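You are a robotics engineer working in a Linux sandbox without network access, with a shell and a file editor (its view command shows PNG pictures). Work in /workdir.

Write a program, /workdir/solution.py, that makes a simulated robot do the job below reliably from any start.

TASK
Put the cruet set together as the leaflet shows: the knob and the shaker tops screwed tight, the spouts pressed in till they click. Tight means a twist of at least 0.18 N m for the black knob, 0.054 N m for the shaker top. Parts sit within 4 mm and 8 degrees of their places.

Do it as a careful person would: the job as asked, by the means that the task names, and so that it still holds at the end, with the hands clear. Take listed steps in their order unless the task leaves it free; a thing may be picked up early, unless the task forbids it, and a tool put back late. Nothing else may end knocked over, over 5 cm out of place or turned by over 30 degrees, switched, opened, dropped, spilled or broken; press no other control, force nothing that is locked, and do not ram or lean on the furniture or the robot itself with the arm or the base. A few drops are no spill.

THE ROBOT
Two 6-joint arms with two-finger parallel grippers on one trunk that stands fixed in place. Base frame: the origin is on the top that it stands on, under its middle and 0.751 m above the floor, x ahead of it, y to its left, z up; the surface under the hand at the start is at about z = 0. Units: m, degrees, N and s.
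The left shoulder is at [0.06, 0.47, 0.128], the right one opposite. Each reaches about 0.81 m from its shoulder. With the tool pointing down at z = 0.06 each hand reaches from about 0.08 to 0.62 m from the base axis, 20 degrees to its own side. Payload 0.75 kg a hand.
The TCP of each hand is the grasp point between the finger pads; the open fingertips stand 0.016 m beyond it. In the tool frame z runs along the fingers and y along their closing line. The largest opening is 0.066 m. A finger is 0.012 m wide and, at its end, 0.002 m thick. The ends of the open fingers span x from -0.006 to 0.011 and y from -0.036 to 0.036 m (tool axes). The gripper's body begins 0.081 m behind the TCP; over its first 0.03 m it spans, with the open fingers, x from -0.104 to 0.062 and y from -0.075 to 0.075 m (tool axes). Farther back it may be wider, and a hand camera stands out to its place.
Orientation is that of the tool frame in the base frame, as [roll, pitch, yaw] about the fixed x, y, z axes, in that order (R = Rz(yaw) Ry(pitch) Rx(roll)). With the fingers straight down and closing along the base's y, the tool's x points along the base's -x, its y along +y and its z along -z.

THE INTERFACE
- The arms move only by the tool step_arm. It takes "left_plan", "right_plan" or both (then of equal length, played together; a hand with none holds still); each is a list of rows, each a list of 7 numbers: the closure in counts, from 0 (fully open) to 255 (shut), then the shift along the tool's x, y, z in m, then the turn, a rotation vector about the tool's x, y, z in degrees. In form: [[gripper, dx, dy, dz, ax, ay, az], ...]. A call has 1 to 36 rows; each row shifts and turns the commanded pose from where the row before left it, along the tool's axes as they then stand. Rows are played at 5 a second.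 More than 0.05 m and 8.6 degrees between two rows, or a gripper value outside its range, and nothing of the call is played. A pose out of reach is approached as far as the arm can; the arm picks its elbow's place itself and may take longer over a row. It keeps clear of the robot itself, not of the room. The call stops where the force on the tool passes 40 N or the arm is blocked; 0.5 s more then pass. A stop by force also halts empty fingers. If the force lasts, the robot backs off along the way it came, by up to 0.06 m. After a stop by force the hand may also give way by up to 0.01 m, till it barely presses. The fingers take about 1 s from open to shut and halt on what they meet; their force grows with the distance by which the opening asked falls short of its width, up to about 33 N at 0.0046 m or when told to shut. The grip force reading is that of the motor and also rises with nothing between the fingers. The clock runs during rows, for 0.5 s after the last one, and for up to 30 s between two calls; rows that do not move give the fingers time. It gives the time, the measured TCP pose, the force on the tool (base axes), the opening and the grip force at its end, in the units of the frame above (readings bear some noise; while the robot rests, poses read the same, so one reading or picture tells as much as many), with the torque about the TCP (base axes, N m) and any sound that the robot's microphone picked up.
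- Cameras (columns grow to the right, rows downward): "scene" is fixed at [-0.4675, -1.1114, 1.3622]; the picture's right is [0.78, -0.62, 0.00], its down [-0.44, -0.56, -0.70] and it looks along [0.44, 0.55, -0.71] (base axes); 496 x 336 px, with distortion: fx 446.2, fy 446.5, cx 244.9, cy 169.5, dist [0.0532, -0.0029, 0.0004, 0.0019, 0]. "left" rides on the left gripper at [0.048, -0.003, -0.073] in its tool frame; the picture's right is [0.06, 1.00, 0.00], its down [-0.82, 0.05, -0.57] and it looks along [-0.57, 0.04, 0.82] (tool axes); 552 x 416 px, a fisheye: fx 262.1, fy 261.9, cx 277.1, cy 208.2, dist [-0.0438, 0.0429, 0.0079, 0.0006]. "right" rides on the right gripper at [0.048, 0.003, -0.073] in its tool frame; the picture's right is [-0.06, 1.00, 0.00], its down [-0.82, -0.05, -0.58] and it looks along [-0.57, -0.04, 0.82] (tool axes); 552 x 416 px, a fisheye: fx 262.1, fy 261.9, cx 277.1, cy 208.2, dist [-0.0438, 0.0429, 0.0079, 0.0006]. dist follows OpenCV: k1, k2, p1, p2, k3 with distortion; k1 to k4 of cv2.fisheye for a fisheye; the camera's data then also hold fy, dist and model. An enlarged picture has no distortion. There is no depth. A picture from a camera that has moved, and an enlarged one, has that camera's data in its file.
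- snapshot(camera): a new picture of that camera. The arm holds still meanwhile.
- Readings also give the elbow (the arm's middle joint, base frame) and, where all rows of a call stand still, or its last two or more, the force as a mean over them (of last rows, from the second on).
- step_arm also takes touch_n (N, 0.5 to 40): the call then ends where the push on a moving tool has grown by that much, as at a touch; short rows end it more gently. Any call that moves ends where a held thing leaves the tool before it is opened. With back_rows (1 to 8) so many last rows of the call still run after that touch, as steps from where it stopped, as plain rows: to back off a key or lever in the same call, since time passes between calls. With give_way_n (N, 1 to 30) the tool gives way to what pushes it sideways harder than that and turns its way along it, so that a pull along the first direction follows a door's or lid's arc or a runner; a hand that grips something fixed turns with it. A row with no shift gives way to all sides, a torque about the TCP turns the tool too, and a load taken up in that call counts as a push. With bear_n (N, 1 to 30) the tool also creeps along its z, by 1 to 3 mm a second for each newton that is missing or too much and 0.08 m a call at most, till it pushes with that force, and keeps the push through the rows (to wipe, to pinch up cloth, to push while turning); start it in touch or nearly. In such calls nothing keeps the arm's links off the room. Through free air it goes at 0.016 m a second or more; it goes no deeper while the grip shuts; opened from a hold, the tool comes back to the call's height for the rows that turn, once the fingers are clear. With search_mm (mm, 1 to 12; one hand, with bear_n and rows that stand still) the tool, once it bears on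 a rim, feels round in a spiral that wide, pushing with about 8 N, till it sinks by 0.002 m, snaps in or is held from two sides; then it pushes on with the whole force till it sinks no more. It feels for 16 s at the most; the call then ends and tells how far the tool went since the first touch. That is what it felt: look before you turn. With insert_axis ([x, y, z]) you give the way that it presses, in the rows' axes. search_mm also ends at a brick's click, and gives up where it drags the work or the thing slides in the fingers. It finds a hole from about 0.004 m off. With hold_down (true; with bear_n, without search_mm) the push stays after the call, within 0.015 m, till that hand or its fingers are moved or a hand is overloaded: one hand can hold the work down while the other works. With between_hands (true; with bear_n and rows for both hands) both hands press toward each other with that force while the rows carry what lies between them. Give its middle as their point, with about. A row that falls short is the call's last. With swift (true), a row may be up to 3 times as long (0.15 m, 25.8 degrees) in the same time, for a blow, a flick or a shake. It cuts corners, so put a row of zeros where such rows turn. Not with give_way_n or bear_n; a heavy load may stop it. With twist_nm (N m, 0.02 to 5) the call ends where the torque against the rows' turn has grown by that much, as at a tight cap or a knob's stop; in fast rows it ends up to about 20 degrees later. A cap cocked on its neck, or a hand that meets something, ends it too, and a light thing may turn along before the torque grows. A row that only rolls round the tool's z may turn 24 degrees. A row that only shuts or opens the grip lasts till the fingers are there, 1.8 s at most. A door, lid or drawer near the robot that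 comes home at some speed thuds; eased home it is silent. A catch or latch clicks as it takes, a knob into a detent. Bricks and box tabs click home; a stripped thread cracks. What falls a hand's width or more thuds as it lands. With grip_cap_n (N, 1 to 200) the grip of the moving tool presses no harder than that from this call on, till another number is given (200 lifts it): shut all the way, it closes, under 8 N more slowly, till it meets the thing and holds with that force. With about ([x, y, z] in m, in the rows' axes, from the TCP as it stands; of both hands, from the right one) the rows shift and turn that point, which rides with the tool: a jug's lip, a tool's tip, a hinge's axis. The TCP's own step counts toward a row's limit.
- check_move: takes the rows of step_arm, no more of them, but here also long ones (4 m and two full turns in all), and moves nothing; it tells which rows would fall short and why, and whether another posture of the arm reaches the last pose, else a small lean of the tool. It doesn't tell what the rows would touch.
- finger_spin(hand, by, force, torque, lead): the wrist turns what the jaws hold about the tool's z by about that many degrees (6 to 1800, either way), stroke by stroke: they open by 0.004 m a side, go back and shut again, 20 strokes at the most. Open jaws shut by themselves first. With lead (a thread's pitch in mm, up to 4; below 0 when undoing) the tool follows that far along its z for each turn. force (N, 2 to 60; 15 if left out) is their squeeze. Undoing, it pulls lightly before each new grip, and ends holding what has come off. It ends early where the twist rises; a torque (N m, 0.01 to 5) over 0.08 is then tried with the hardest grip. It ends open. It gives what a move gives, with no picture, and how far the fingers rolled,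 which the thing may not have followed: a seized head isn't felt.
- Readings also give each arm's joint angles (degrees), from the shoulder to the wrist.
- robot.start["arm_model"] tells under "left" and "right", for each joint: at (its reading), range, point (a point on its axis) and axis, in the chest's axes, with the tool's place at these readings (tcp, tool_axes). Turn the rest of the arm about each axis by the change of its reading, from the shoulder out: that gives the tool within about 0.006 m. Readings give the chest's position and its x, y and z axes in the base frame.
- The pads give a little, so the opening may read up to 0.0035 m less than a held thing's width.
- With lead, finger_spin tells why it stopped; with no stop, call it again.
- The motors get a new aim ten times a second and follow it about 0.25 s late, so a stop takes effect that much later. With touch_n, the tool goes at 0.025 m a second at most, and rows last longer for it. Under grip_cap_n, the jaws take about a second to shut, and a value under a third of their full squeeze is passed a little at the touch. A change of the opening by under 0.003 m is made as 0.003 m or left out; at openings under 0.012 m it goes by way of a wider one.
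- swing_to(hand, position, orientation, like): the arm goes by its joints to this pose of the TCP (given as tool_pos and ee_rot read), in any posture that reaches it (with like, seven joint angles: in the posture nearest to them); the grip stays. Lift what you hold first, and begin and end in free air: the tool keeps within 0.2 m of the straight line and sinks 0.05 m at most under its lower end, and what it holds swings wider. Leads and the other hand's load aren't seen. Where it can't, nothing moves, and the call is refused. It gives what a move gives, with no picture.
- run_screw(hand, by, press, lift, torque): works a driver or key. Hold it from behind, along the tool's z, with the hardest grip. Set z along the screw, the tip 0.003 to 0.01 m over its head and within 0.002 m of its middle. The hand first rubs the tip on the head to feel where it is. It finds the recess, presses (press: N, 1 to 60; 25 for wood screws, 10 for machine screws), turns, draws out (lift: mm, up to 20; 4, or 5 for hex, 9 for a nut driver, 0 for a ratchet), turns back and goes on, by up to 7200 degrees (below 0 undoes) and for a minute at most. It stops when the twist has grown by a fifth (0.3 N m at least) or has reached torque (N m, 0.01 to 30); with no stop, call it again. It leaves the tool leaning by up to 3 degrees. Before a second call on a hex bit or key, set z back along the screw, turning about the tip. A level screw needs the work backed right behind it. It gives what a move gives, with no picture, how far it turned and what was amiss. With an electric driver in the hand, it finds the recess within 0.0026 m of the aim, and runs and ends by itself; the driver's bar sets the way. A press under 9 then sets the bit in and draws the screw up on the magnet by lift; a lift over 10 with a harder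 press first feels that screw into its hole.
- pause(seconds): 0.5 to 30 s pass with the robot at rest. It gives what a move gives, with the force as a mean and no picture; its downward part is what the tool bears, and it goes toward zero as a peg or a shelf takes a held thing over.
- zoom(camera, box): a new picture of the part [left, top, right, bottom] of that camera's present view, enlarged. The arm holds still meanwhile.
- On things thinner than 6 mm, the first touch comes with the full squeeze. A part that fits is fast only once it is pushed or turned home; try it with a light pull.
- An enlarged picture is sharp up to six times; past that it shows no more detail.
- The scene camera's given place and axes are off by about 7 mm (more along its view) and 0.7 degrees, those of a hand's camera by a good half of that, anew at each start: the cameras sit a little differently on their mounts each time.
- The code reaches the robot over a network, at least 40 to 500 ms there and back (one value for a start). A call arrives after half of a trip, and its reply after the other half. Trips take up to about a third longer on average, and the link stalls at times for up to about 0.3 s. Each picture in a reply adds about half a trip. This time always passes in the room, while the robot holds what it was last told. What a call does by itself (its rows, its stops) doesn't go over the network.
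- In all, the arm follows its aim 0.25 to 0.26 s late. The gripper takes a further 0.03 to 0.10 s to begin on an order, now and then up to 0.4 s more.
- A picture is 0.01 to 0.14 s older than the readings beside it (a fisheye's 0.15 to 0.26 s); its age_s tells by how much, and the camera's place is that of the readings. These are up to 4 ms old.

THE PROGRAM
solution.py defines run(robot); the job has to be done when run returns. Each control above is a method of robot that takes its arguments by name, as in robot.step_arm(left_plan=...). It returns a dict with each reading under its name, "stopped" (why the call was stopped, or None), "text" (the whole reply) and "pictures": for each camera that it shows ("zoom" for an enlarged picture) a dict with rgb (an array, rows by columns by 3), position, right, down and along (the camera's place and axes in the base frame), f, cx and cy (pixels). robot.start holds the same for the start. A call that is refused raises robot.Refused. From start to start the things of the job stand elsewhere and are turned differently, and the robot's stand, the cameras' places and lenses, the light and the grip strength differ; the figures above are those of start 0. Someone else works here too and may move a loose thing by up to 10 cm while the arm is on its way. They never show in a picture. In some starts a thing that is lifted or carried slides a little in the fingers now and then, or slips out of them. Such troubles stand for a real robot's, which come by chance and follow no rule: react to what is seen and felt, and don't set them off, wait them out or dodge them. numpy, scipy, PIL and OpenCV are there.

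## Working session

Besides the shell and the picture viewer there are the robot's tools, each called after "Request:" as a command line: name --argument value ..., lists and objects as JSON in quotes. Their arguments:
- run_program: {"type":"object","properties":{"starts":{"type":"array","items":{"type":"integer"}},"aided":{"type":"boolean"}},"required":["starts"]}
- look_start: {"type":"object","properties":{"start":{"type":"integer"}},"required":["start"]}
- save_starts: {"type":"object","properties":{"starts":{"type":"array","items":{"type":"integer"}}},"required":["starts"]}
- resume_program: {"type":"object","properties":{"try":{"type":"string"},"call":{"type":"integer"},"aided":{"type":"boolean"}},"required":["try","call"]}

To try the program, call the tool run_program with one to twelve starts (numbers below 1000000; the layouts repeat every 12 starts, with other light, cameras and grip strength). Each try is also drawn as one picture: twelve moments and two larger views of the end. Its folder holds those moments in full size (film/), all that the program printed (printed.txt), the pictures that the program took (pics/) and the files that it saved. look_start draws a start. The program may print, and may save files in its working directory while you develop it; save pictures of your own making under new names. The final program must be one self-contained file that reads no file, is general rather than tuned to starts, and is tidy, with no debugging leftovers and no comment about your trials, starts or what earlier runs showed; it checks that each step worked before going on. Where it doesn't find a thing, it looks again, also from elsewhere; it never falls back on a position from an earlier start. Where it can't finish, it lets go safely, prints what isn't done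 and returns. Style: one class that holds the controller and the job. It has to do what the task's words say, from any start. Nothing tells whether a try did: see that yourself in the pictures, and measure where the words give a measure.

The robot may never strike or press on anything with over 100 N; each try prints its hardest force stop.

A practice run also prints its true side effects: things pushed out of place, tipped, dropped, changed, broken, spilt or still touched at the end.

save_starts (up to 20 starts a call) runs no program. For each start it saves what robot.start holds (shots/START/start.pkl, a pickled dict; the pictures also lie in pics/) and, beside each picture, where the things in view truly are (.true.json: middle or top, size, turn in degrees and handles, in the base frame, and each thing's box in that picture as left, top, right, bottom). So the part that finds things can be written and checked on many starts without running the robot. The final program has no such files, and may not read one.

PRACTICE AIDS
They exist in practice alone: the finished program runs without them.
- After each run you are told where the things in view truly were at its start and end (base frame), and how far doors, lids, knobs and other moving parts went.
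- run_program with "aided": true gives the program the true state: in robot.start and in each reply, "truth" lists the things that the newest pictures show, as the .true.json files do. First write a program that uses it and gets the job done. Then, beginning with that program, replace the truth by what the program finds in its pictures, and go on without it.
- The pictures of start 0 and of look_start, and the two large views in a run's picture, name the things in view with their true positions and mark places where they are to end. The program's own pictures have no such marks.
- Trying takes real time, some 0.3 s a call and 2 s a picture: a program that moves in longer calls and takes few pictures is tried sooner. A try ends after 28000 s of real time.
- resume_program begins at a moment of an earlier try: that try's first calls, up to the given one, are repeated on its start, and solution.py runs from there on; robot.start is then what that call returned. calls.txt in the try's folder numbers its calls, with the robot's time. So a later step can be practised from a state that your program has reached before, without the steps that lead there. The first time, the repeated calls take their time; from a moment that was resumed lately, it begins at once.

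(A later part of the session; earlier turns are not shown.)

View /workdir/v/s0_scene.png

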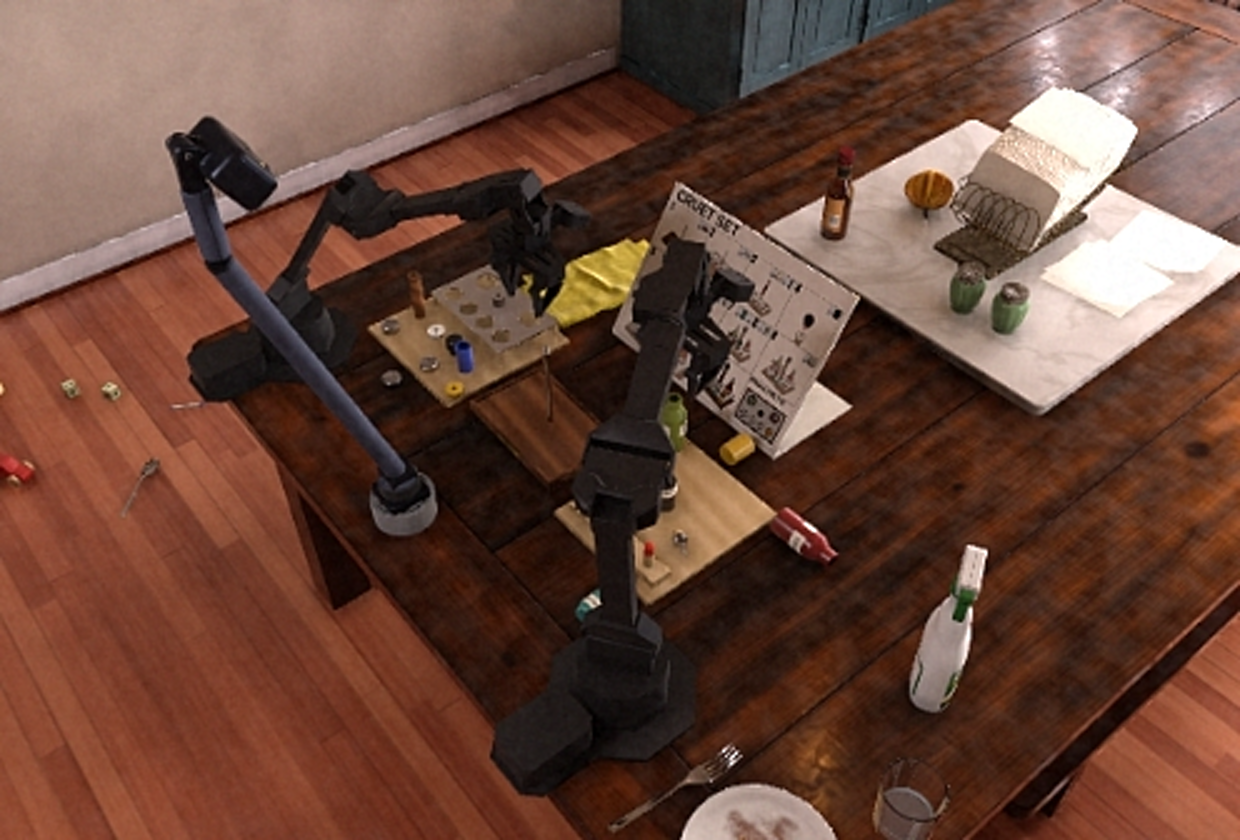

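```bash
cd /workdir; cat > solution.py <<'E'
import numpy as np, cv2
from scipy.spatial.transform import Rotation as Rot
def run(robot):
    print(dir(robot))
    def save(name,p):
        cv2.imwrite(name+'.png',p['rgb'][:,:,::-1])
        print(name,{k:(v if k!='rgb' else v.shape) for k,v in p.items()})
    r=robot.zoom(camera='scene',box=[240,65,350,190]); save('z_scene',r['pictures']['zoom'])
    print(r['text'])
    r=robot.zoom(camera='left',box=[110,235,330,416]); save('z_left',r['pictures']['zoom'])
    r=robot.zoom(camera='right',box=[280,200,420,380]); save('z_right',r['pictures']['zoom'])
    r=robot.zoom(camera='left',box=[350,0,552,200]); save('z_left2',r['pictures']['zoom'])
    r=robot.zoom(camera='left',box=[130,0,370,180]); save('z_left3',r['pictures']['zoom'])
    r=robot.zoom(camera='right',box=[200,0,400,200]); save('z_right2',r['pictures']['zoom'])
    r=robot.step_arm(left_plan=[[0,0,0,0,0,0,0]])
    print(r['text']); print(r.keys(), r['pictures'].keys())
E
```

```text
(no output)
```

Request:
run_program --starts '[0]' --aided true

```text
start 0: the program ran to its end; ended at 2 s after 7 calls; force stops 0; side effects: none; picture: runs/003_start0/film.png
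truly, at the start (base frame, m): cruet stand middle [0.282, 0.007, 0.091], turned -92.0 degrees; holed rack middle [0.376, 0.29, 0.036], turned -90.0 degrees; wooden stem middle [0.274, 0.39, 0.058], turned -90.0 degrees; white collar middle [0.269, 0.325, 0.015], turned -90.0 degrees; oil bottle middle [0.419, -0.165, 0.064], turned 56.0 degrees; vinegar bottle middle [0.437, -0.453, 0.022], turned -177.0 degrees; salt caster middle [0.339, -0.18, 0.044], turned -75.0 degrees; pepper caster middle [0.324, -0.256, 0.044], turned 153.0 degrees; sugar caster middle [0.12, -0.344, 0.018], turned -87.0 degrees; mustard pot middle [0.49, -0.246, 0.018], turned -88.0 degrees; blue liner middle [0.257, 0.211, 0.037], turned 113.0 degrees; mustard lid middle [0.205, 0.168, 0.018], turned -93.0 degrees; mustard dipper middle [0.219, -0.34, 0.05], turned -90.0 degrees; black knob middle [0.269, 0.26, 0.027], turned -90.0 degrees; pouring spout middle [0.285, -0.339, 0.022], turned -114.0 degrees; pouring spout middle [0.251, -0.241, 0.022], turned 102.0 degrees
truly, at the end (base frame, m): cruet stand middle [0.282, 0.007, 0.091], turned -92.0 degrees; holed rack middle [0.376, 0.29, 0.036], turned -90.0 degrees; wooden stem middle [0.274, 0.39, 0.058], turned -90.0 degrees; white collar middle [0.269, 0.325, 0.015], turned -90.0 degrees; oil bottle middle [0.419, -0.165, 0.064], turned 56.0 degrees; vinegar bottle middle [0.437, -0.453, 0.022], turned -177.0 degrees; salt caster middle [0.339, -0.18, 0.044], turned -75.0 degrees; pepper caster middle [0.324, -0.256, 0.044], turned 153.0 degrees; sugar caster middle [0.12, -0.344, 0.018], turned -87.0 degrees; mustard pot middle [0.49, -0.246, 0.018], turned -88.0 degrees; blue liner middle [0.257, 0.211, 0.037], turned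 113.0 degrees; mustard lid middle [0.205, 0.168, 0.018], turned -93.0 degrees; mustard dipper middle [0.219, -0.34, 0.05], turned -90.0 degrees; black knob middle [0.269, 0.26, 0.027], turned -90.0 degrees; pouring spout middle [0.285, -0.339, 0.022], turned -114.0 degrees; pouring spout middle [0.251, -0.241, 0.022], turned 102.0 degrees
ng': array([ 0.5669,  0.043 , -0.8227]), 'f': 437.5, 'cx': 435.2, 'cy': -17.9, 'age_s': 0.253, 'rgb': (552, 552, 3)}
z_right {'position': array([ 0.2549, -0.2869,  0.3971]), 'right': array([ 0.0589,  0.9982, -0.0078]), 'down': array([ 0.8231, -0.0441,  0.5662]), 'along': array([ 0.5648, -0.0397, -0.8242]), 'f': 597.0, 'cx': 51.8, 'cy': 20.8, 'age_s': 0.177, 'rgb': (552, 552, 3)}
z_left2 {'position': array([0.2376, 0.0334, 0.3384]), 'right': array([-0.0536,  0.9985,  0.0152]), 'down': array([0.8221, 0.0354, 0.5683]), 'along': array([ 0.5669,  0.043 , -0.8227]), 'f': 261.3, 'cx': -8.6, 'cy': 560.2, 'age_s': 0.245, 'rgb': (552, 552, 3)}
z_left3 {'position': array([0.2376, 0.0334, 0.3384]), 'right': array([-0.0536,  0.9985,  0.0152]), 'down': array([0.8221, 0.0354, 0.5683]), 'along': array([ 0.5669,  0.043 , -0.8227]), 'f': 415.6, 'cx': 349.3, 'cy': 545.9, 'age_s': 0.236, 'rgb': (552, 552, 3)}
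z_right2 {'position': array([ 0.2549, -0.2869,  0.3971]), 'right': array([ 0.0589,  0.9982, -0.0077]), 'down': array([ 0.8231, -0.0442,  0.5661]), 'along': array([ 0.5648, -0.0396, -0.8242]), 'f': 497.8, 'cx': 207.3, 'cy': 567.4, 'age_s': 0.173, 'rgb': (552, 552, 3)}
time_s: 1.9
left_tool_pos: [0.2854, 0.0367, 0.2636]
left_ee_rot: [179.2, -0.5, 179.6]
left_ft_force: [-1.8, 1.8, -1.8]
left_mean force: [-1.07, 2.21, -1.42]
left_ft_torque: [-0.03, -0.07, 0.0]
left_gripper_width: 0.066
left_finger_force: 0.1
left_joint angles: [62.5, 33.8, 0.0, 32.9, 0.1, 114.4, 62.1]
left_elbow: [0.16, 0.2781, 0.3441]
right_tool_pos: [0.3019, -0.2898, 0.3239]
right_ee_rot: [-179.6, -0.7, 180.0]
right_ft_force: [0.4, 0.5, 1.4]
right_mean force: [1.08, 1.01, 1.15]
right_ft_torque: [-0.06, 0.0, 0.0]
right_gripper_width: 0.066
right_finger_force: 0.1
right_joint angles: [36.6, -7.8, 0.0, 80.3, 0.1, 108.3, 36.6]
right_elbow: [0.0751, -0.459, 0.4329]
left joints allow a turn about the tool's z of: [230.0, -110.0]
chest position: [0.0, 0.0, 0.1279]
chest axes: [[1.0, 0.0, 0.0], [0.0, 1.0, 0.0], [0.0, 0.0, 1.0]]
dict_keys(['stopped', 'text', 'time_s', 'left_tool_pos', 'left_ee_rot', 'left_ft_force', 'left_mean force', 'left_ft_torque', 'left_gripper_width', 'left_finger_force', 'left_joint angles', 'left_elbow', 'right_tool_pos', 'right_ee_rot', 'right_ft_force', 'right_mean force', 'right_ft_torque', 'right_gripper_width', 'right_finger_force', 'right_joint angles', 'right_elbow', "left joints allow a turn about the tool's z of", 'chest position', 'chest axes', 'truth', 'pictures']) dict_keys([])
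```

```bash
cd /workdir; ls -R runs/003_start0; head -c 1500 runs/003_start0/printed.txt; cat runs/003_start0/calls.txt
```

```text
runs/003_start0:
calls.txt
film
film.png
pics
printed.txt
solution.py
z_left.png
z_left2.png
z_left3.png
z_right.png
z_right2.png
z_scene.png

runs/003_start0/film:
00_0s.png
01_0s.png
02_0s.png
03_0s.png
04_0s.png
05_0s.png
06_2s.png
07_2s.png
08_2s.png
09_2s.png
10_2s.png
11_2s.png

runs/003_start0/pics:
000_left.json
000_left.png
000_right.json
000_right.png
000_scene.json
000_scene.png
001_zoom.json
001_zoom.png
002_zoom.json
002_zoom.png
003_zoom.json
003_zoom.png
004_zoom.json
004_zoom.png
005_zoom.json
005_zoom.png
006_zoom.json
006_zoom.png
['Refused', '__class__', '__copy__', '__deepcopy__', '__delattr__', '__dict__', '__dir__', '__doc__', '__eq__', '__firstlineno__', '__format__', '__ge__', '__getattr__', '__getattribute__', '__getstate__', '__gt__', '__hash__', '__init__', '__init_subclass__', '__le__', '__lt__', '__module__', '__ne__', '__new__', '__reduce__', '__reduce_ex__', '__repr__', '__setattr__', '__sizeof__', '__static_attributes__', '__str__', '__subclasshook__', '__weakref__', '_answer', '_n', 'start']
z_scene {'position': array([-0.4675, -1.1114,  1.3622]), 'right': array([ 0.7827, -0.6224,  0.    ]), 'down': array([-0.4417, -0.5554, -0.7046]), 'along': array([ 0.4385,  0.5514, -0.7097]), 'f': 1183.7, 'cx': 115.6, 'cy': 276.3, 'age_s': 0.029, 'rgb': (331, 496, 3)}
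2.65 times; it has an f, cx and cy of its own
z_left {'position': array([0.2376, 0.0334, 0.3384]), 'right': array([-0.0536,  0.9985,  0.0152]), 'down': array([0.8221, 0.0354, 0.5683]), 'along': array([ 0.5669,  0.043 , -0.8227]), 'f': 437.5, 'cx': 435.2, 'cy': -17.9, 'age_s': 0.253, 'rgb': (552, 552, 3)}
z_right {'position': array([ 0.2549, -0.2869,  0.3971]), 'right': array([ 0.0589,  0.9982, -0.0078]), 'down': array([ 0.8231, -0.0441,  0.5662]), 'along': array([ 0.5648, -0.0397, -0.8242]), 'f': 597.0, 'cx': 51.8, 'cy': 20.8, 'age_s': 0.177, 'rgb': (552, 552, 3)}
z_left2 {'position': array([0.2376, 0.0334, 0.3384]), 'right': array([-0.0536,  0.9985,  0.0152]), 'down': array([0.8221, 0.0354, 0.5683]), 'along': array([ 0.5669,  0.043 , -01 0.1 s zoom
2 0.3 s zoom
3 0.5 s zoom
4 0.7 s zoom
5 0.9 s zoom
6 1.1 s zoom
7 1.9 s step_arm
```

View /workdir/runs/003_start0/film.png

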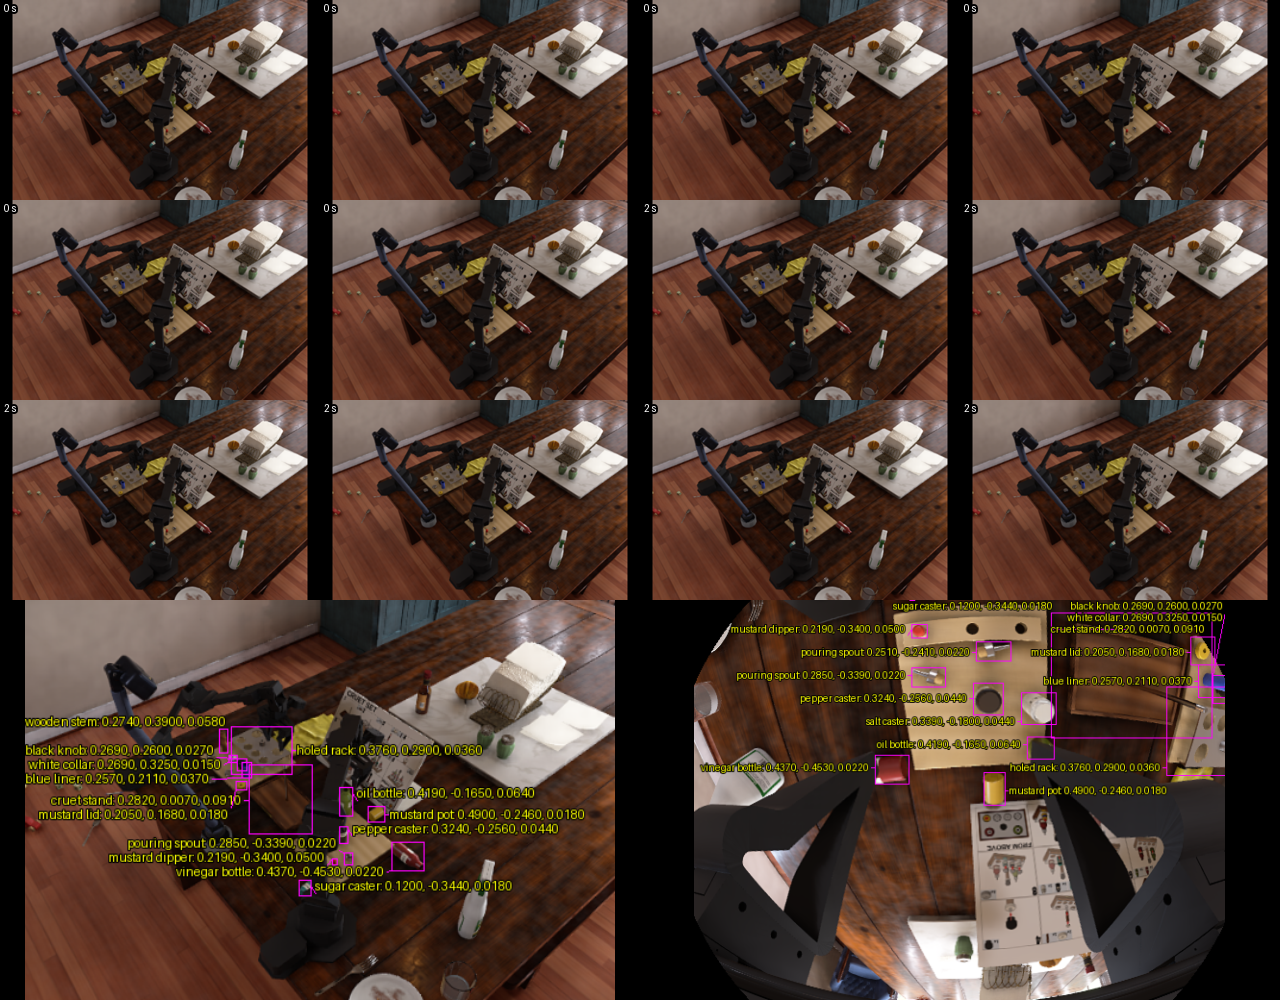

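View /workdir/runs/003_start0/z_left.png

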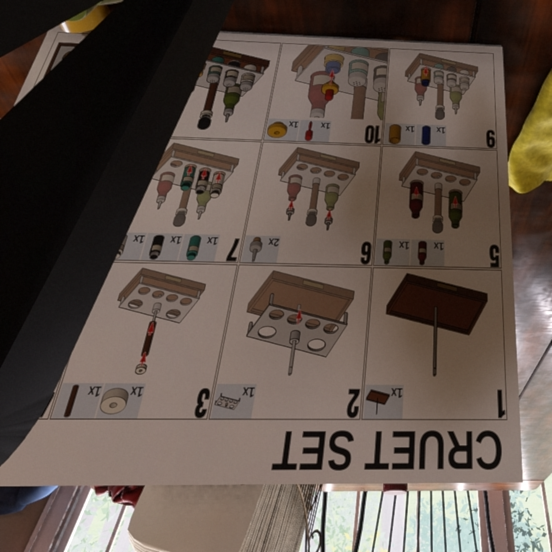

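View /workdir/runs/003_start0/z_right.png

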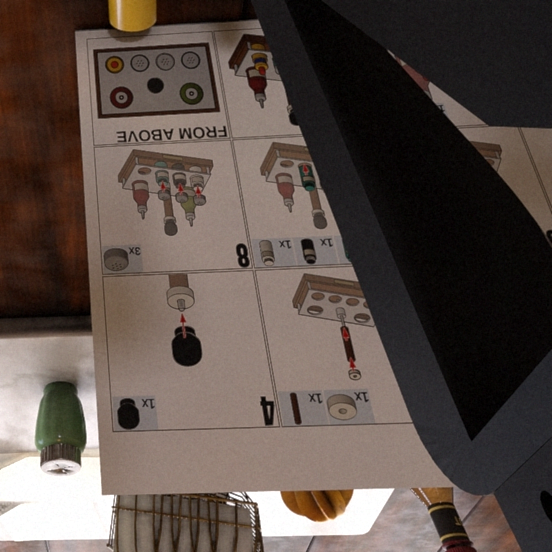

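View /workdir/runs/003_start0/z_scene.png

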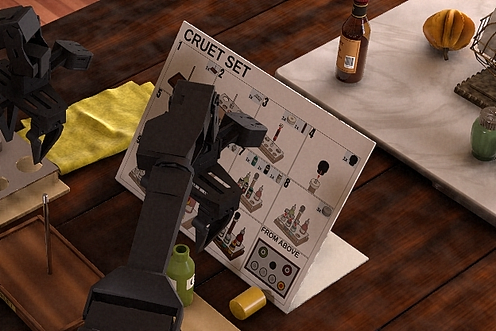

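```bash
cd /workdir; cat > solution.py <<'E'
import numpy as np, cv2
from scipy.spatial.transform import Rotation as Rot
def run(robot):
    def save(name,p):
        cv2.imwrite(name+'.png',p['rgb'][:,:,::-1])
    def pr(r,h): print(r['time_s'],r['stopped'],r[h+'_tool_pos'],r[h+'_ee_rot'],r[h+'_joint angles'])
    r=robot.swing_to(hand='left',position=[0.25,0.40,0.30],orientation=[180,0,180]); pr(r,'left'); print(r['text'])
    R=Rot.from_euler('y',-60,degrees=True)*Rot.from_euler('xyz',[180,0,180],degrees=True)
    r=robot.swing_to(hand='right',position=[0.36,-0.06,0.30],orientation=list(R.as_euler('xyz',degrees=True))); pr(r,'right')
    r=robot.snapshot(camera='right'); p=r['pictures']['right']; save('a',p)
    r=robot.snapshot(camera='scene')
    r=robot.zoom(camera='scene',box=[240,65,350,190]); save('z_scene',r['pictures']['zoom'])
    for i,b in enumerate([[150,0,400,200],[170,20,290,110],[270,20,390,110],[170,90,290,180],[270,90,390,180]]):
        r=robot.zoom(camera='right',box=b); save('z%d'%i,r['pictures']['zoom'])
E
```

```text
(no output)
```

Request:
run_program --starts '[0]'

```text
start 0: the program ran to its end; ended at 6 s after 10 calls; force stops 0; side effects: none; picture: runs/004_start0/film.png
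truly, at the start (base frame, m): cruet stand middle [0.282, 0.007, 0.091], turned -92.0 degrees; holed rack middle [0.376, 0.29, 0.036], turned -90.0 degrees; wooden stem middle [0.274, 0.39, 0.058], turned -90.0 degrees; white collar middle [0.269, 0.325, 0.015], turned -90.0 degrees; oil bottle middle [0.419, -0.165, 0.064], turned 56.0 degrees; vinegar bottle middle [0.437, -0.453, 0.022], turned -177.0 degrees; salt caster middle [0.339, -0.18, 0.044], turned -75.0 degrees; pepper caster middle [0.324, -0.256, 0.044], turned 153.0 degrees; sugar caster middle [0.12, -0.344, 0.018], turned -87.0 degrees; mustard pot middle [0.49, -0.246, 0.018], turned -88.0 degrees; blue liner middle [0.257, 0.211, 0.037], turned 113.0 degrees; mustard lid middle [0.205, 0.168, 0.018], turned -93.0 degrees; mustard dipper middle [0.219, -0.34, 0.05], turned -90.0 degrees; black knob middle [0.269, 0.26, 0.027], turned -90.0 degrees; pouring spout middle [0.285, -0.339, 0.022], turned -114.0 degrees; pouring spout middle [0.251, -0.241, 0.022], turned 102.0 degrees
truly, at the end (base frame, m): cruet stand middle [0.282, 0.007, 0.091], turned -92.0 degrees; holed rack middle [0.376, 0.29, 0.036], turned -90.0 degrees; wooden stem middle [0.274, 0.39, 0.058], turned -90.0 degrees; white collar middle [0.269, 0.325, 0.015], turned -90.0 degrees; oil bottle middle [0.419, -0.165, 0.064], turned 56.0 degrees; vinegar bottle middle [0.437, -0.453, 0.022], turned -177.0 degrees; salt caster middle [0.339, -0.18, 0.044], turned -75.0 degrees; pepper caster middle [0.324, -0.256, 0.044], turned 153.0 degrees; sugar caster middle [0.12, -0.344, 0.018], turned -87.0 degrees; mustard pot middle [0.49, -0.246, 0.018], turned -88.0 degrees; blue liner middle [0.257, 0.211, 0.037], turned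 113.0 degrees; mustard lid middle [0.205, 0.168, 0.018], turned -93.0 degrees; mustard dipper middle [0.219, -0.34, 0.05], turned -90.0 degrees; black knob middle [0.269, 0.26, 0.027], turned -90.0 degrees; pouring spout middle [0.285, -0.339, 0.022], turned -114.0 degrees; pouring spout middle [0.251, -0.241, 0.022], turned 102.0 degrees
2.2 None [0.2513, 0.3991, 0.2979] [179.6, -0.7, 179.9] [20.4, -27.0, 0.0, 102.5, -0.1, 105.4, 20.2]
time_s: 2.2
left_tool_pos: [0.2513, 0.3991, 0.2979]
left_ee_rot: [179.6, -0.7, 179.9]
left_ft_force: [2.2, -1.4, 1.8]
left_ft_torque: [0.08, 0.05, 0.0]
left_gripper_width: 0.066
left_finger_force: 0.0
left_joint angles: [20.4, -27.0, 0.0, 102.5, -0.1, 105.4, 20.2]
left_elbow: [-0.0178, 0.4992, 0.422]
right_tool_pos: [0.302, -0.2898, 0.3239]
right_ee_rot: [-179.6, -0.7, 180.0]
right_ft_force: [0.7, -0.2, 1.6]
right_ft_torque: [-0.04, 0.02, -0.04]
right_gripper_width: 0.066
right_finger_force: 0.2
right_joint angles: [36.6, -7.8, 0.0, 80.3, 0.1, 108.3, 36.6]
right_elbow: [0.0751, -0.459, 0.4329]
chest position: [0.0, 0.0, 0.1279]
chest axes: [[1.0, 0.0, 0.0], [0.0, 1.0, 0.0], [0.0, 0.0, 1.0]]
4.1 None [0.3592, -0.0616, 0.2907] [-177.5, 58.9, -178.0] [72.7, 14.1, 0.0, 78.0, -58.2, 74.9, 81.6]
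```

```bash
cd /workdir; cat > mont.py <<'E'
import sys, cv2, numpy as np
# usage: mont.py out cols [-r] [-s scale] files...
a=sys.argv[1:]; out=a[0]; cols=int(a[1]); a=a[2:]; rot=False; sc=1.0; lab=True
while a[0].startswith('-'):
    if a[0]=='-r': rot=True; a=a[1:]
    elif a[0]=='-s': sc=float(a[1]); a=a[2:]
ims=[]
for f in a:
    im=cv2.imread(f)
    if rot: im=im[::-1,::-1].copy()
    if sc!=1: im=cv2.resize(im,None,fx=sc,fy=sc,interpolation=cv2.INTER_AREA if sc<1 else cv2.INTER_CUBIC)
    cv2.putText(im,f.split('/')[-1][:-4],(3,12),0,0.4,(0,255,255),1)
    ims.append(im)
h=max(i.shape[0] for i in ims); w=max(i.shape[1] for i in ims)
rows=(len(ims)+cols-1)//cols
M=np.zeros((rows*h,cols*w,3),np.uint8)
for k,i in enumerate(ims): M[k//cols*h:k//cols*h+i.shape[0],k%cols*w:k%cols*w+i.shape[1]]=i
cv2.imwrite(out,M)
E
cd runs/004_start0; python3 ../../mont.py ../../v/m.png 3 -r a.png z0.png z1.png z2.png z3.png z4.png
```

```text
(no output)
```

View /workdir/v/m.png

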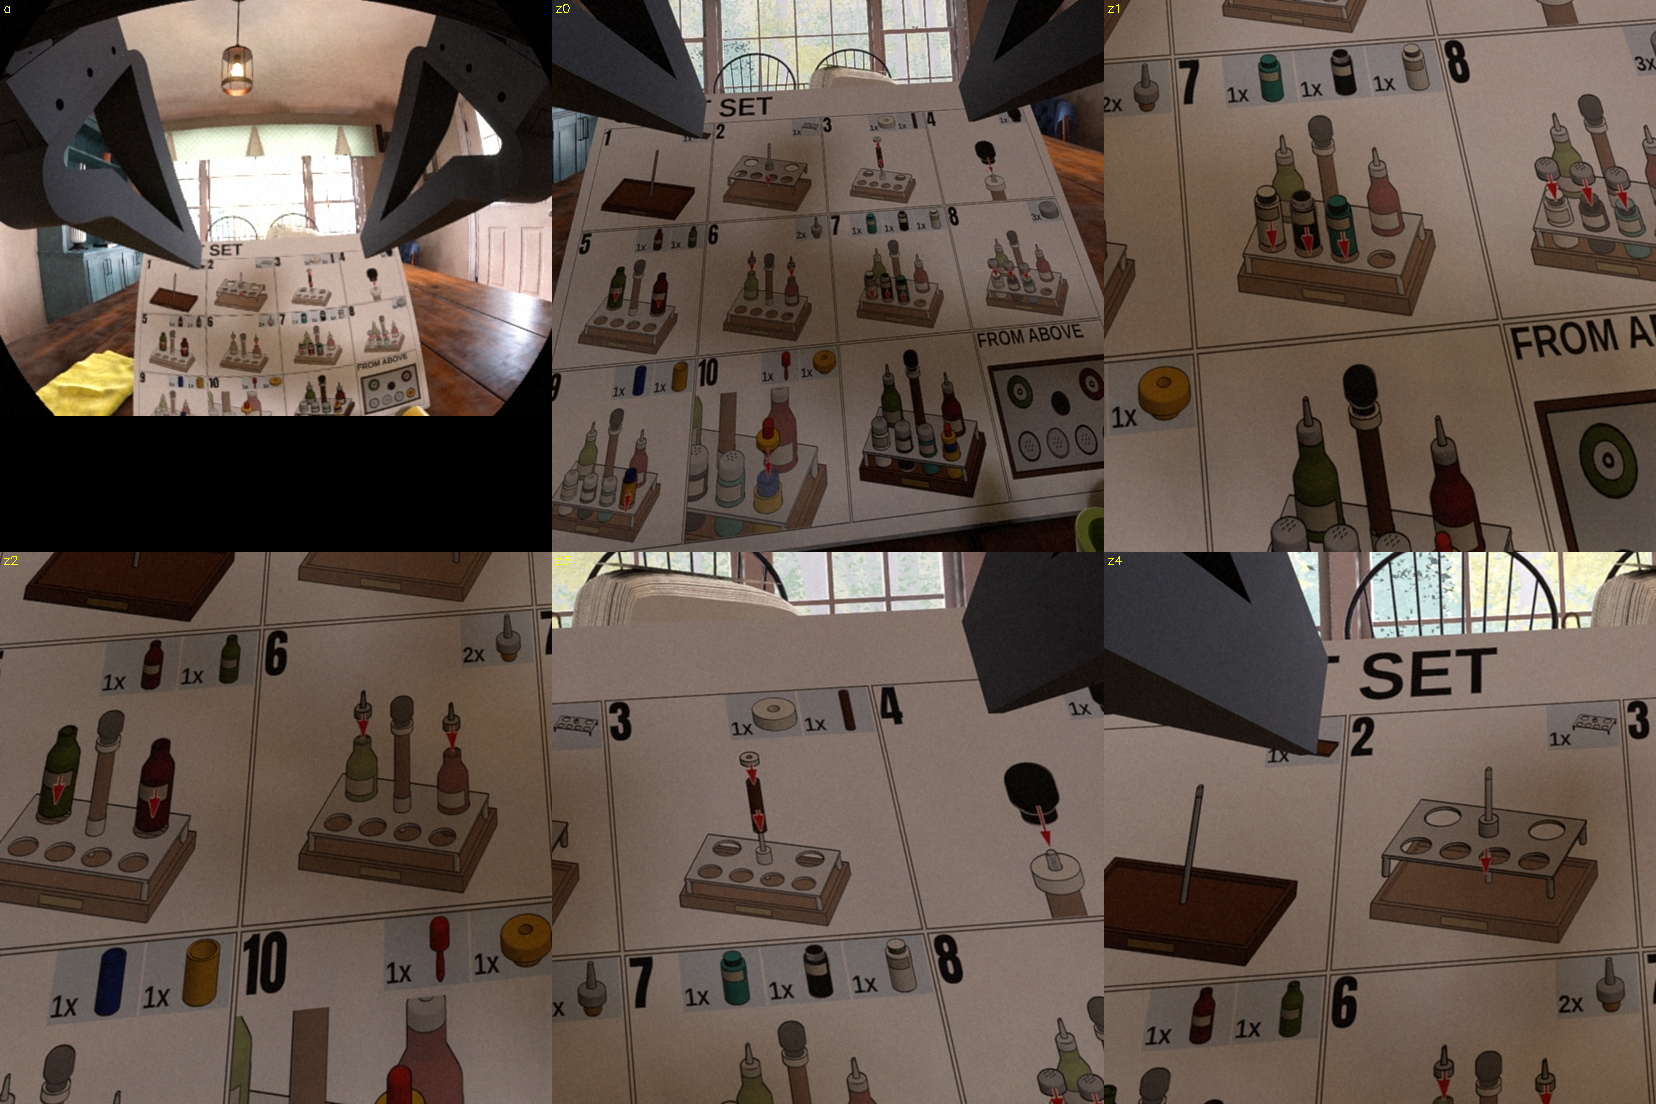

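```bash
cd /workdir; python3 - <<'E'
import pickle, cv2, numpy as np
for c in ['scene','right','left']:
    ims=[]
    for st in range(12):
        s=pickle.load(open(f'shots/{st}/start.pkl','rb'))
        im=s['pictures'][c]['rgb'][:,:,::-1]
        if c!='scene': im=im[::-1,::-1]
        im=im.copy()
        cv2.putText(im,str(st),(3,20),0,0.7,(0,255,255),2)
        ims.append(im)
        p=s['pictures'][c]
        if c!='left':print(st,c,im.shape,p['position'],p['f'],p['cx'],p['cy'],p['dist'])
    cv2.imwrite(f'v/all_{c}.png',np.vstack([np.hstack(ims[i:i+3]) for i in range(0,12,3)]))
E
```

```text
0 scene (336, 496, 3) [-0.4675 -1.1114  1.3622] 446.2 244.9 169.5 [ 0.0532 -0.0029  0.0004  0.0019  0.    ]
1 scene (336, 496, 3) [ 0.2192 -0.6354  0.879 ] 427.1 244.9 169.5 [ 0.0532 -0.0029  0.0004  0.0019  0.    ]
2 scene (336, 496, 3) [0.2811 0.7722 0.6783] 306.3 244.9 169.5 [ 0.0532 -0.0029  0.0004  0.0019  0.    ]
3 scene (336, 496, 3) [-0.2157 -0.3158  0.8814] 374.5 244.9 169.5 [ 0.0532 -0.0029  0.0004  0.0019  0.    ]
4 scene (336, 496, 3) [-0.6394 -0.6693  0.8641] 446.2 244.9 169.5 [ 0.0532 -0.0029  0.0004  0.0019  0.    ]
5 scene (336, 496, 3) [-0.2912  0.5887  1.3094] 446.2 244.9 169.5 [ 0.0532 -0.0029  0.0004  0.0019  0.    ]
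6 scene (336, 496, 3) [-0.0188 -0.7206  0.6852] 446.2 244.9 169.5 [ 0.0532 -0.0029  0.0004  0.0019  0.    ]
7 scene (336, 496, 3) [-0.1586  1.2356  1.1847] 446.2 244.9 169.5 [ 0.0532 -0.0029  0.0004  0.0019  0.    ]
8 scene (336, 496, 3) [-0.2456 -0.3292  0.8241] 424.2 244.9 169.5 [ 0.0532 -0.0029  0.0004  0.0019  0.    ]
9 scene (336, 496, 3) [-0.1973  0.851   1.5131] 446.2 244.9 169.5 [ 0.0532 -0.0029  0.0004  0.0019  0.    ]
10 scene (336, 496, 3) [-0.2304  0.7716  1.1447] 444.4 244.9 169.5 [ 0.0532 -0.0029  0.0004  0.0019  0.    ]
11 scene (336, 496, 3) [0.0236 1.405  1.009 ] 446.2 244.9 169.5 [ 0.0532 -0.0029  0.0004  0.0019  0.    ]
0 right (416, 552, 3) [ 0.2548 -0.2868  0.397 ] 262.1 277.1 208.2 [-0.0438  0.0429  0.0079  0.0006]
1 right (416, 552, 3) [ 0.2712 -0.268   0.3278] 262.1 277.1 208.2 [-0.0438  0.0429  0.0079  0.0006]
2 right (416, 552, 3) [ 0.2725 -0.2666  0.3684] 262.1 277.1 208.2 [-0.0438  0.0429  0.0079  0.0006]
3 right (416, 552, 3) [ 0.3244 -0.4049  0.3675] 262.1 277.1 208.2 [-0.0438  0.0429  0.0079  0.0006]
4 right (416, 552, 3) [ 0.3043 -0.2221  0.3159] 262.1 277.1 208.2 [-0.0438  0.0429  0.0079  0.0006]
5 right (416, 552, 3) [ 0.2916 -0.2413  0.3264] 262.1 277.1 208.2 [-0.0438  0.0429  0.0079  0.0006]
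6 right (416, 552, 3) [ 0.286  -0.3071  0.3826] 262.1 277.1 208.2 [-0.0438  0.0429  0.0079  0.0006]
7 right (416, 552, 3) [ 0.2709 -0.269   0.3716] 262.1 277.1 208.2 [-0.0438  0.0429  0.0079  0.0006]
8 right (416, 552, 3) [ 0.2967 -0.2336  0.3247] 262.1 277.1 208.2 [-0.0438  0.0429  0.0079  0.0006]
9 right (416, 552, 3) [ 0.2474 -0.1927  0.3688] 262.1 277.1 208.2 [-0.0438  0.0429  0.0079  0.0006]
10 right (416, 552, 3) [ 0.2322 -0.2137  0.3902] 262.1 277.1 208.2 [-0.0438  0.0429  0.0079  0.0006]
11 right (416, 552, 3) [ 0.2338 -0.2111  0.3811] 262.1 277.1 208.2 [-0.0438  0.0429  0.0079  0.0006]
```

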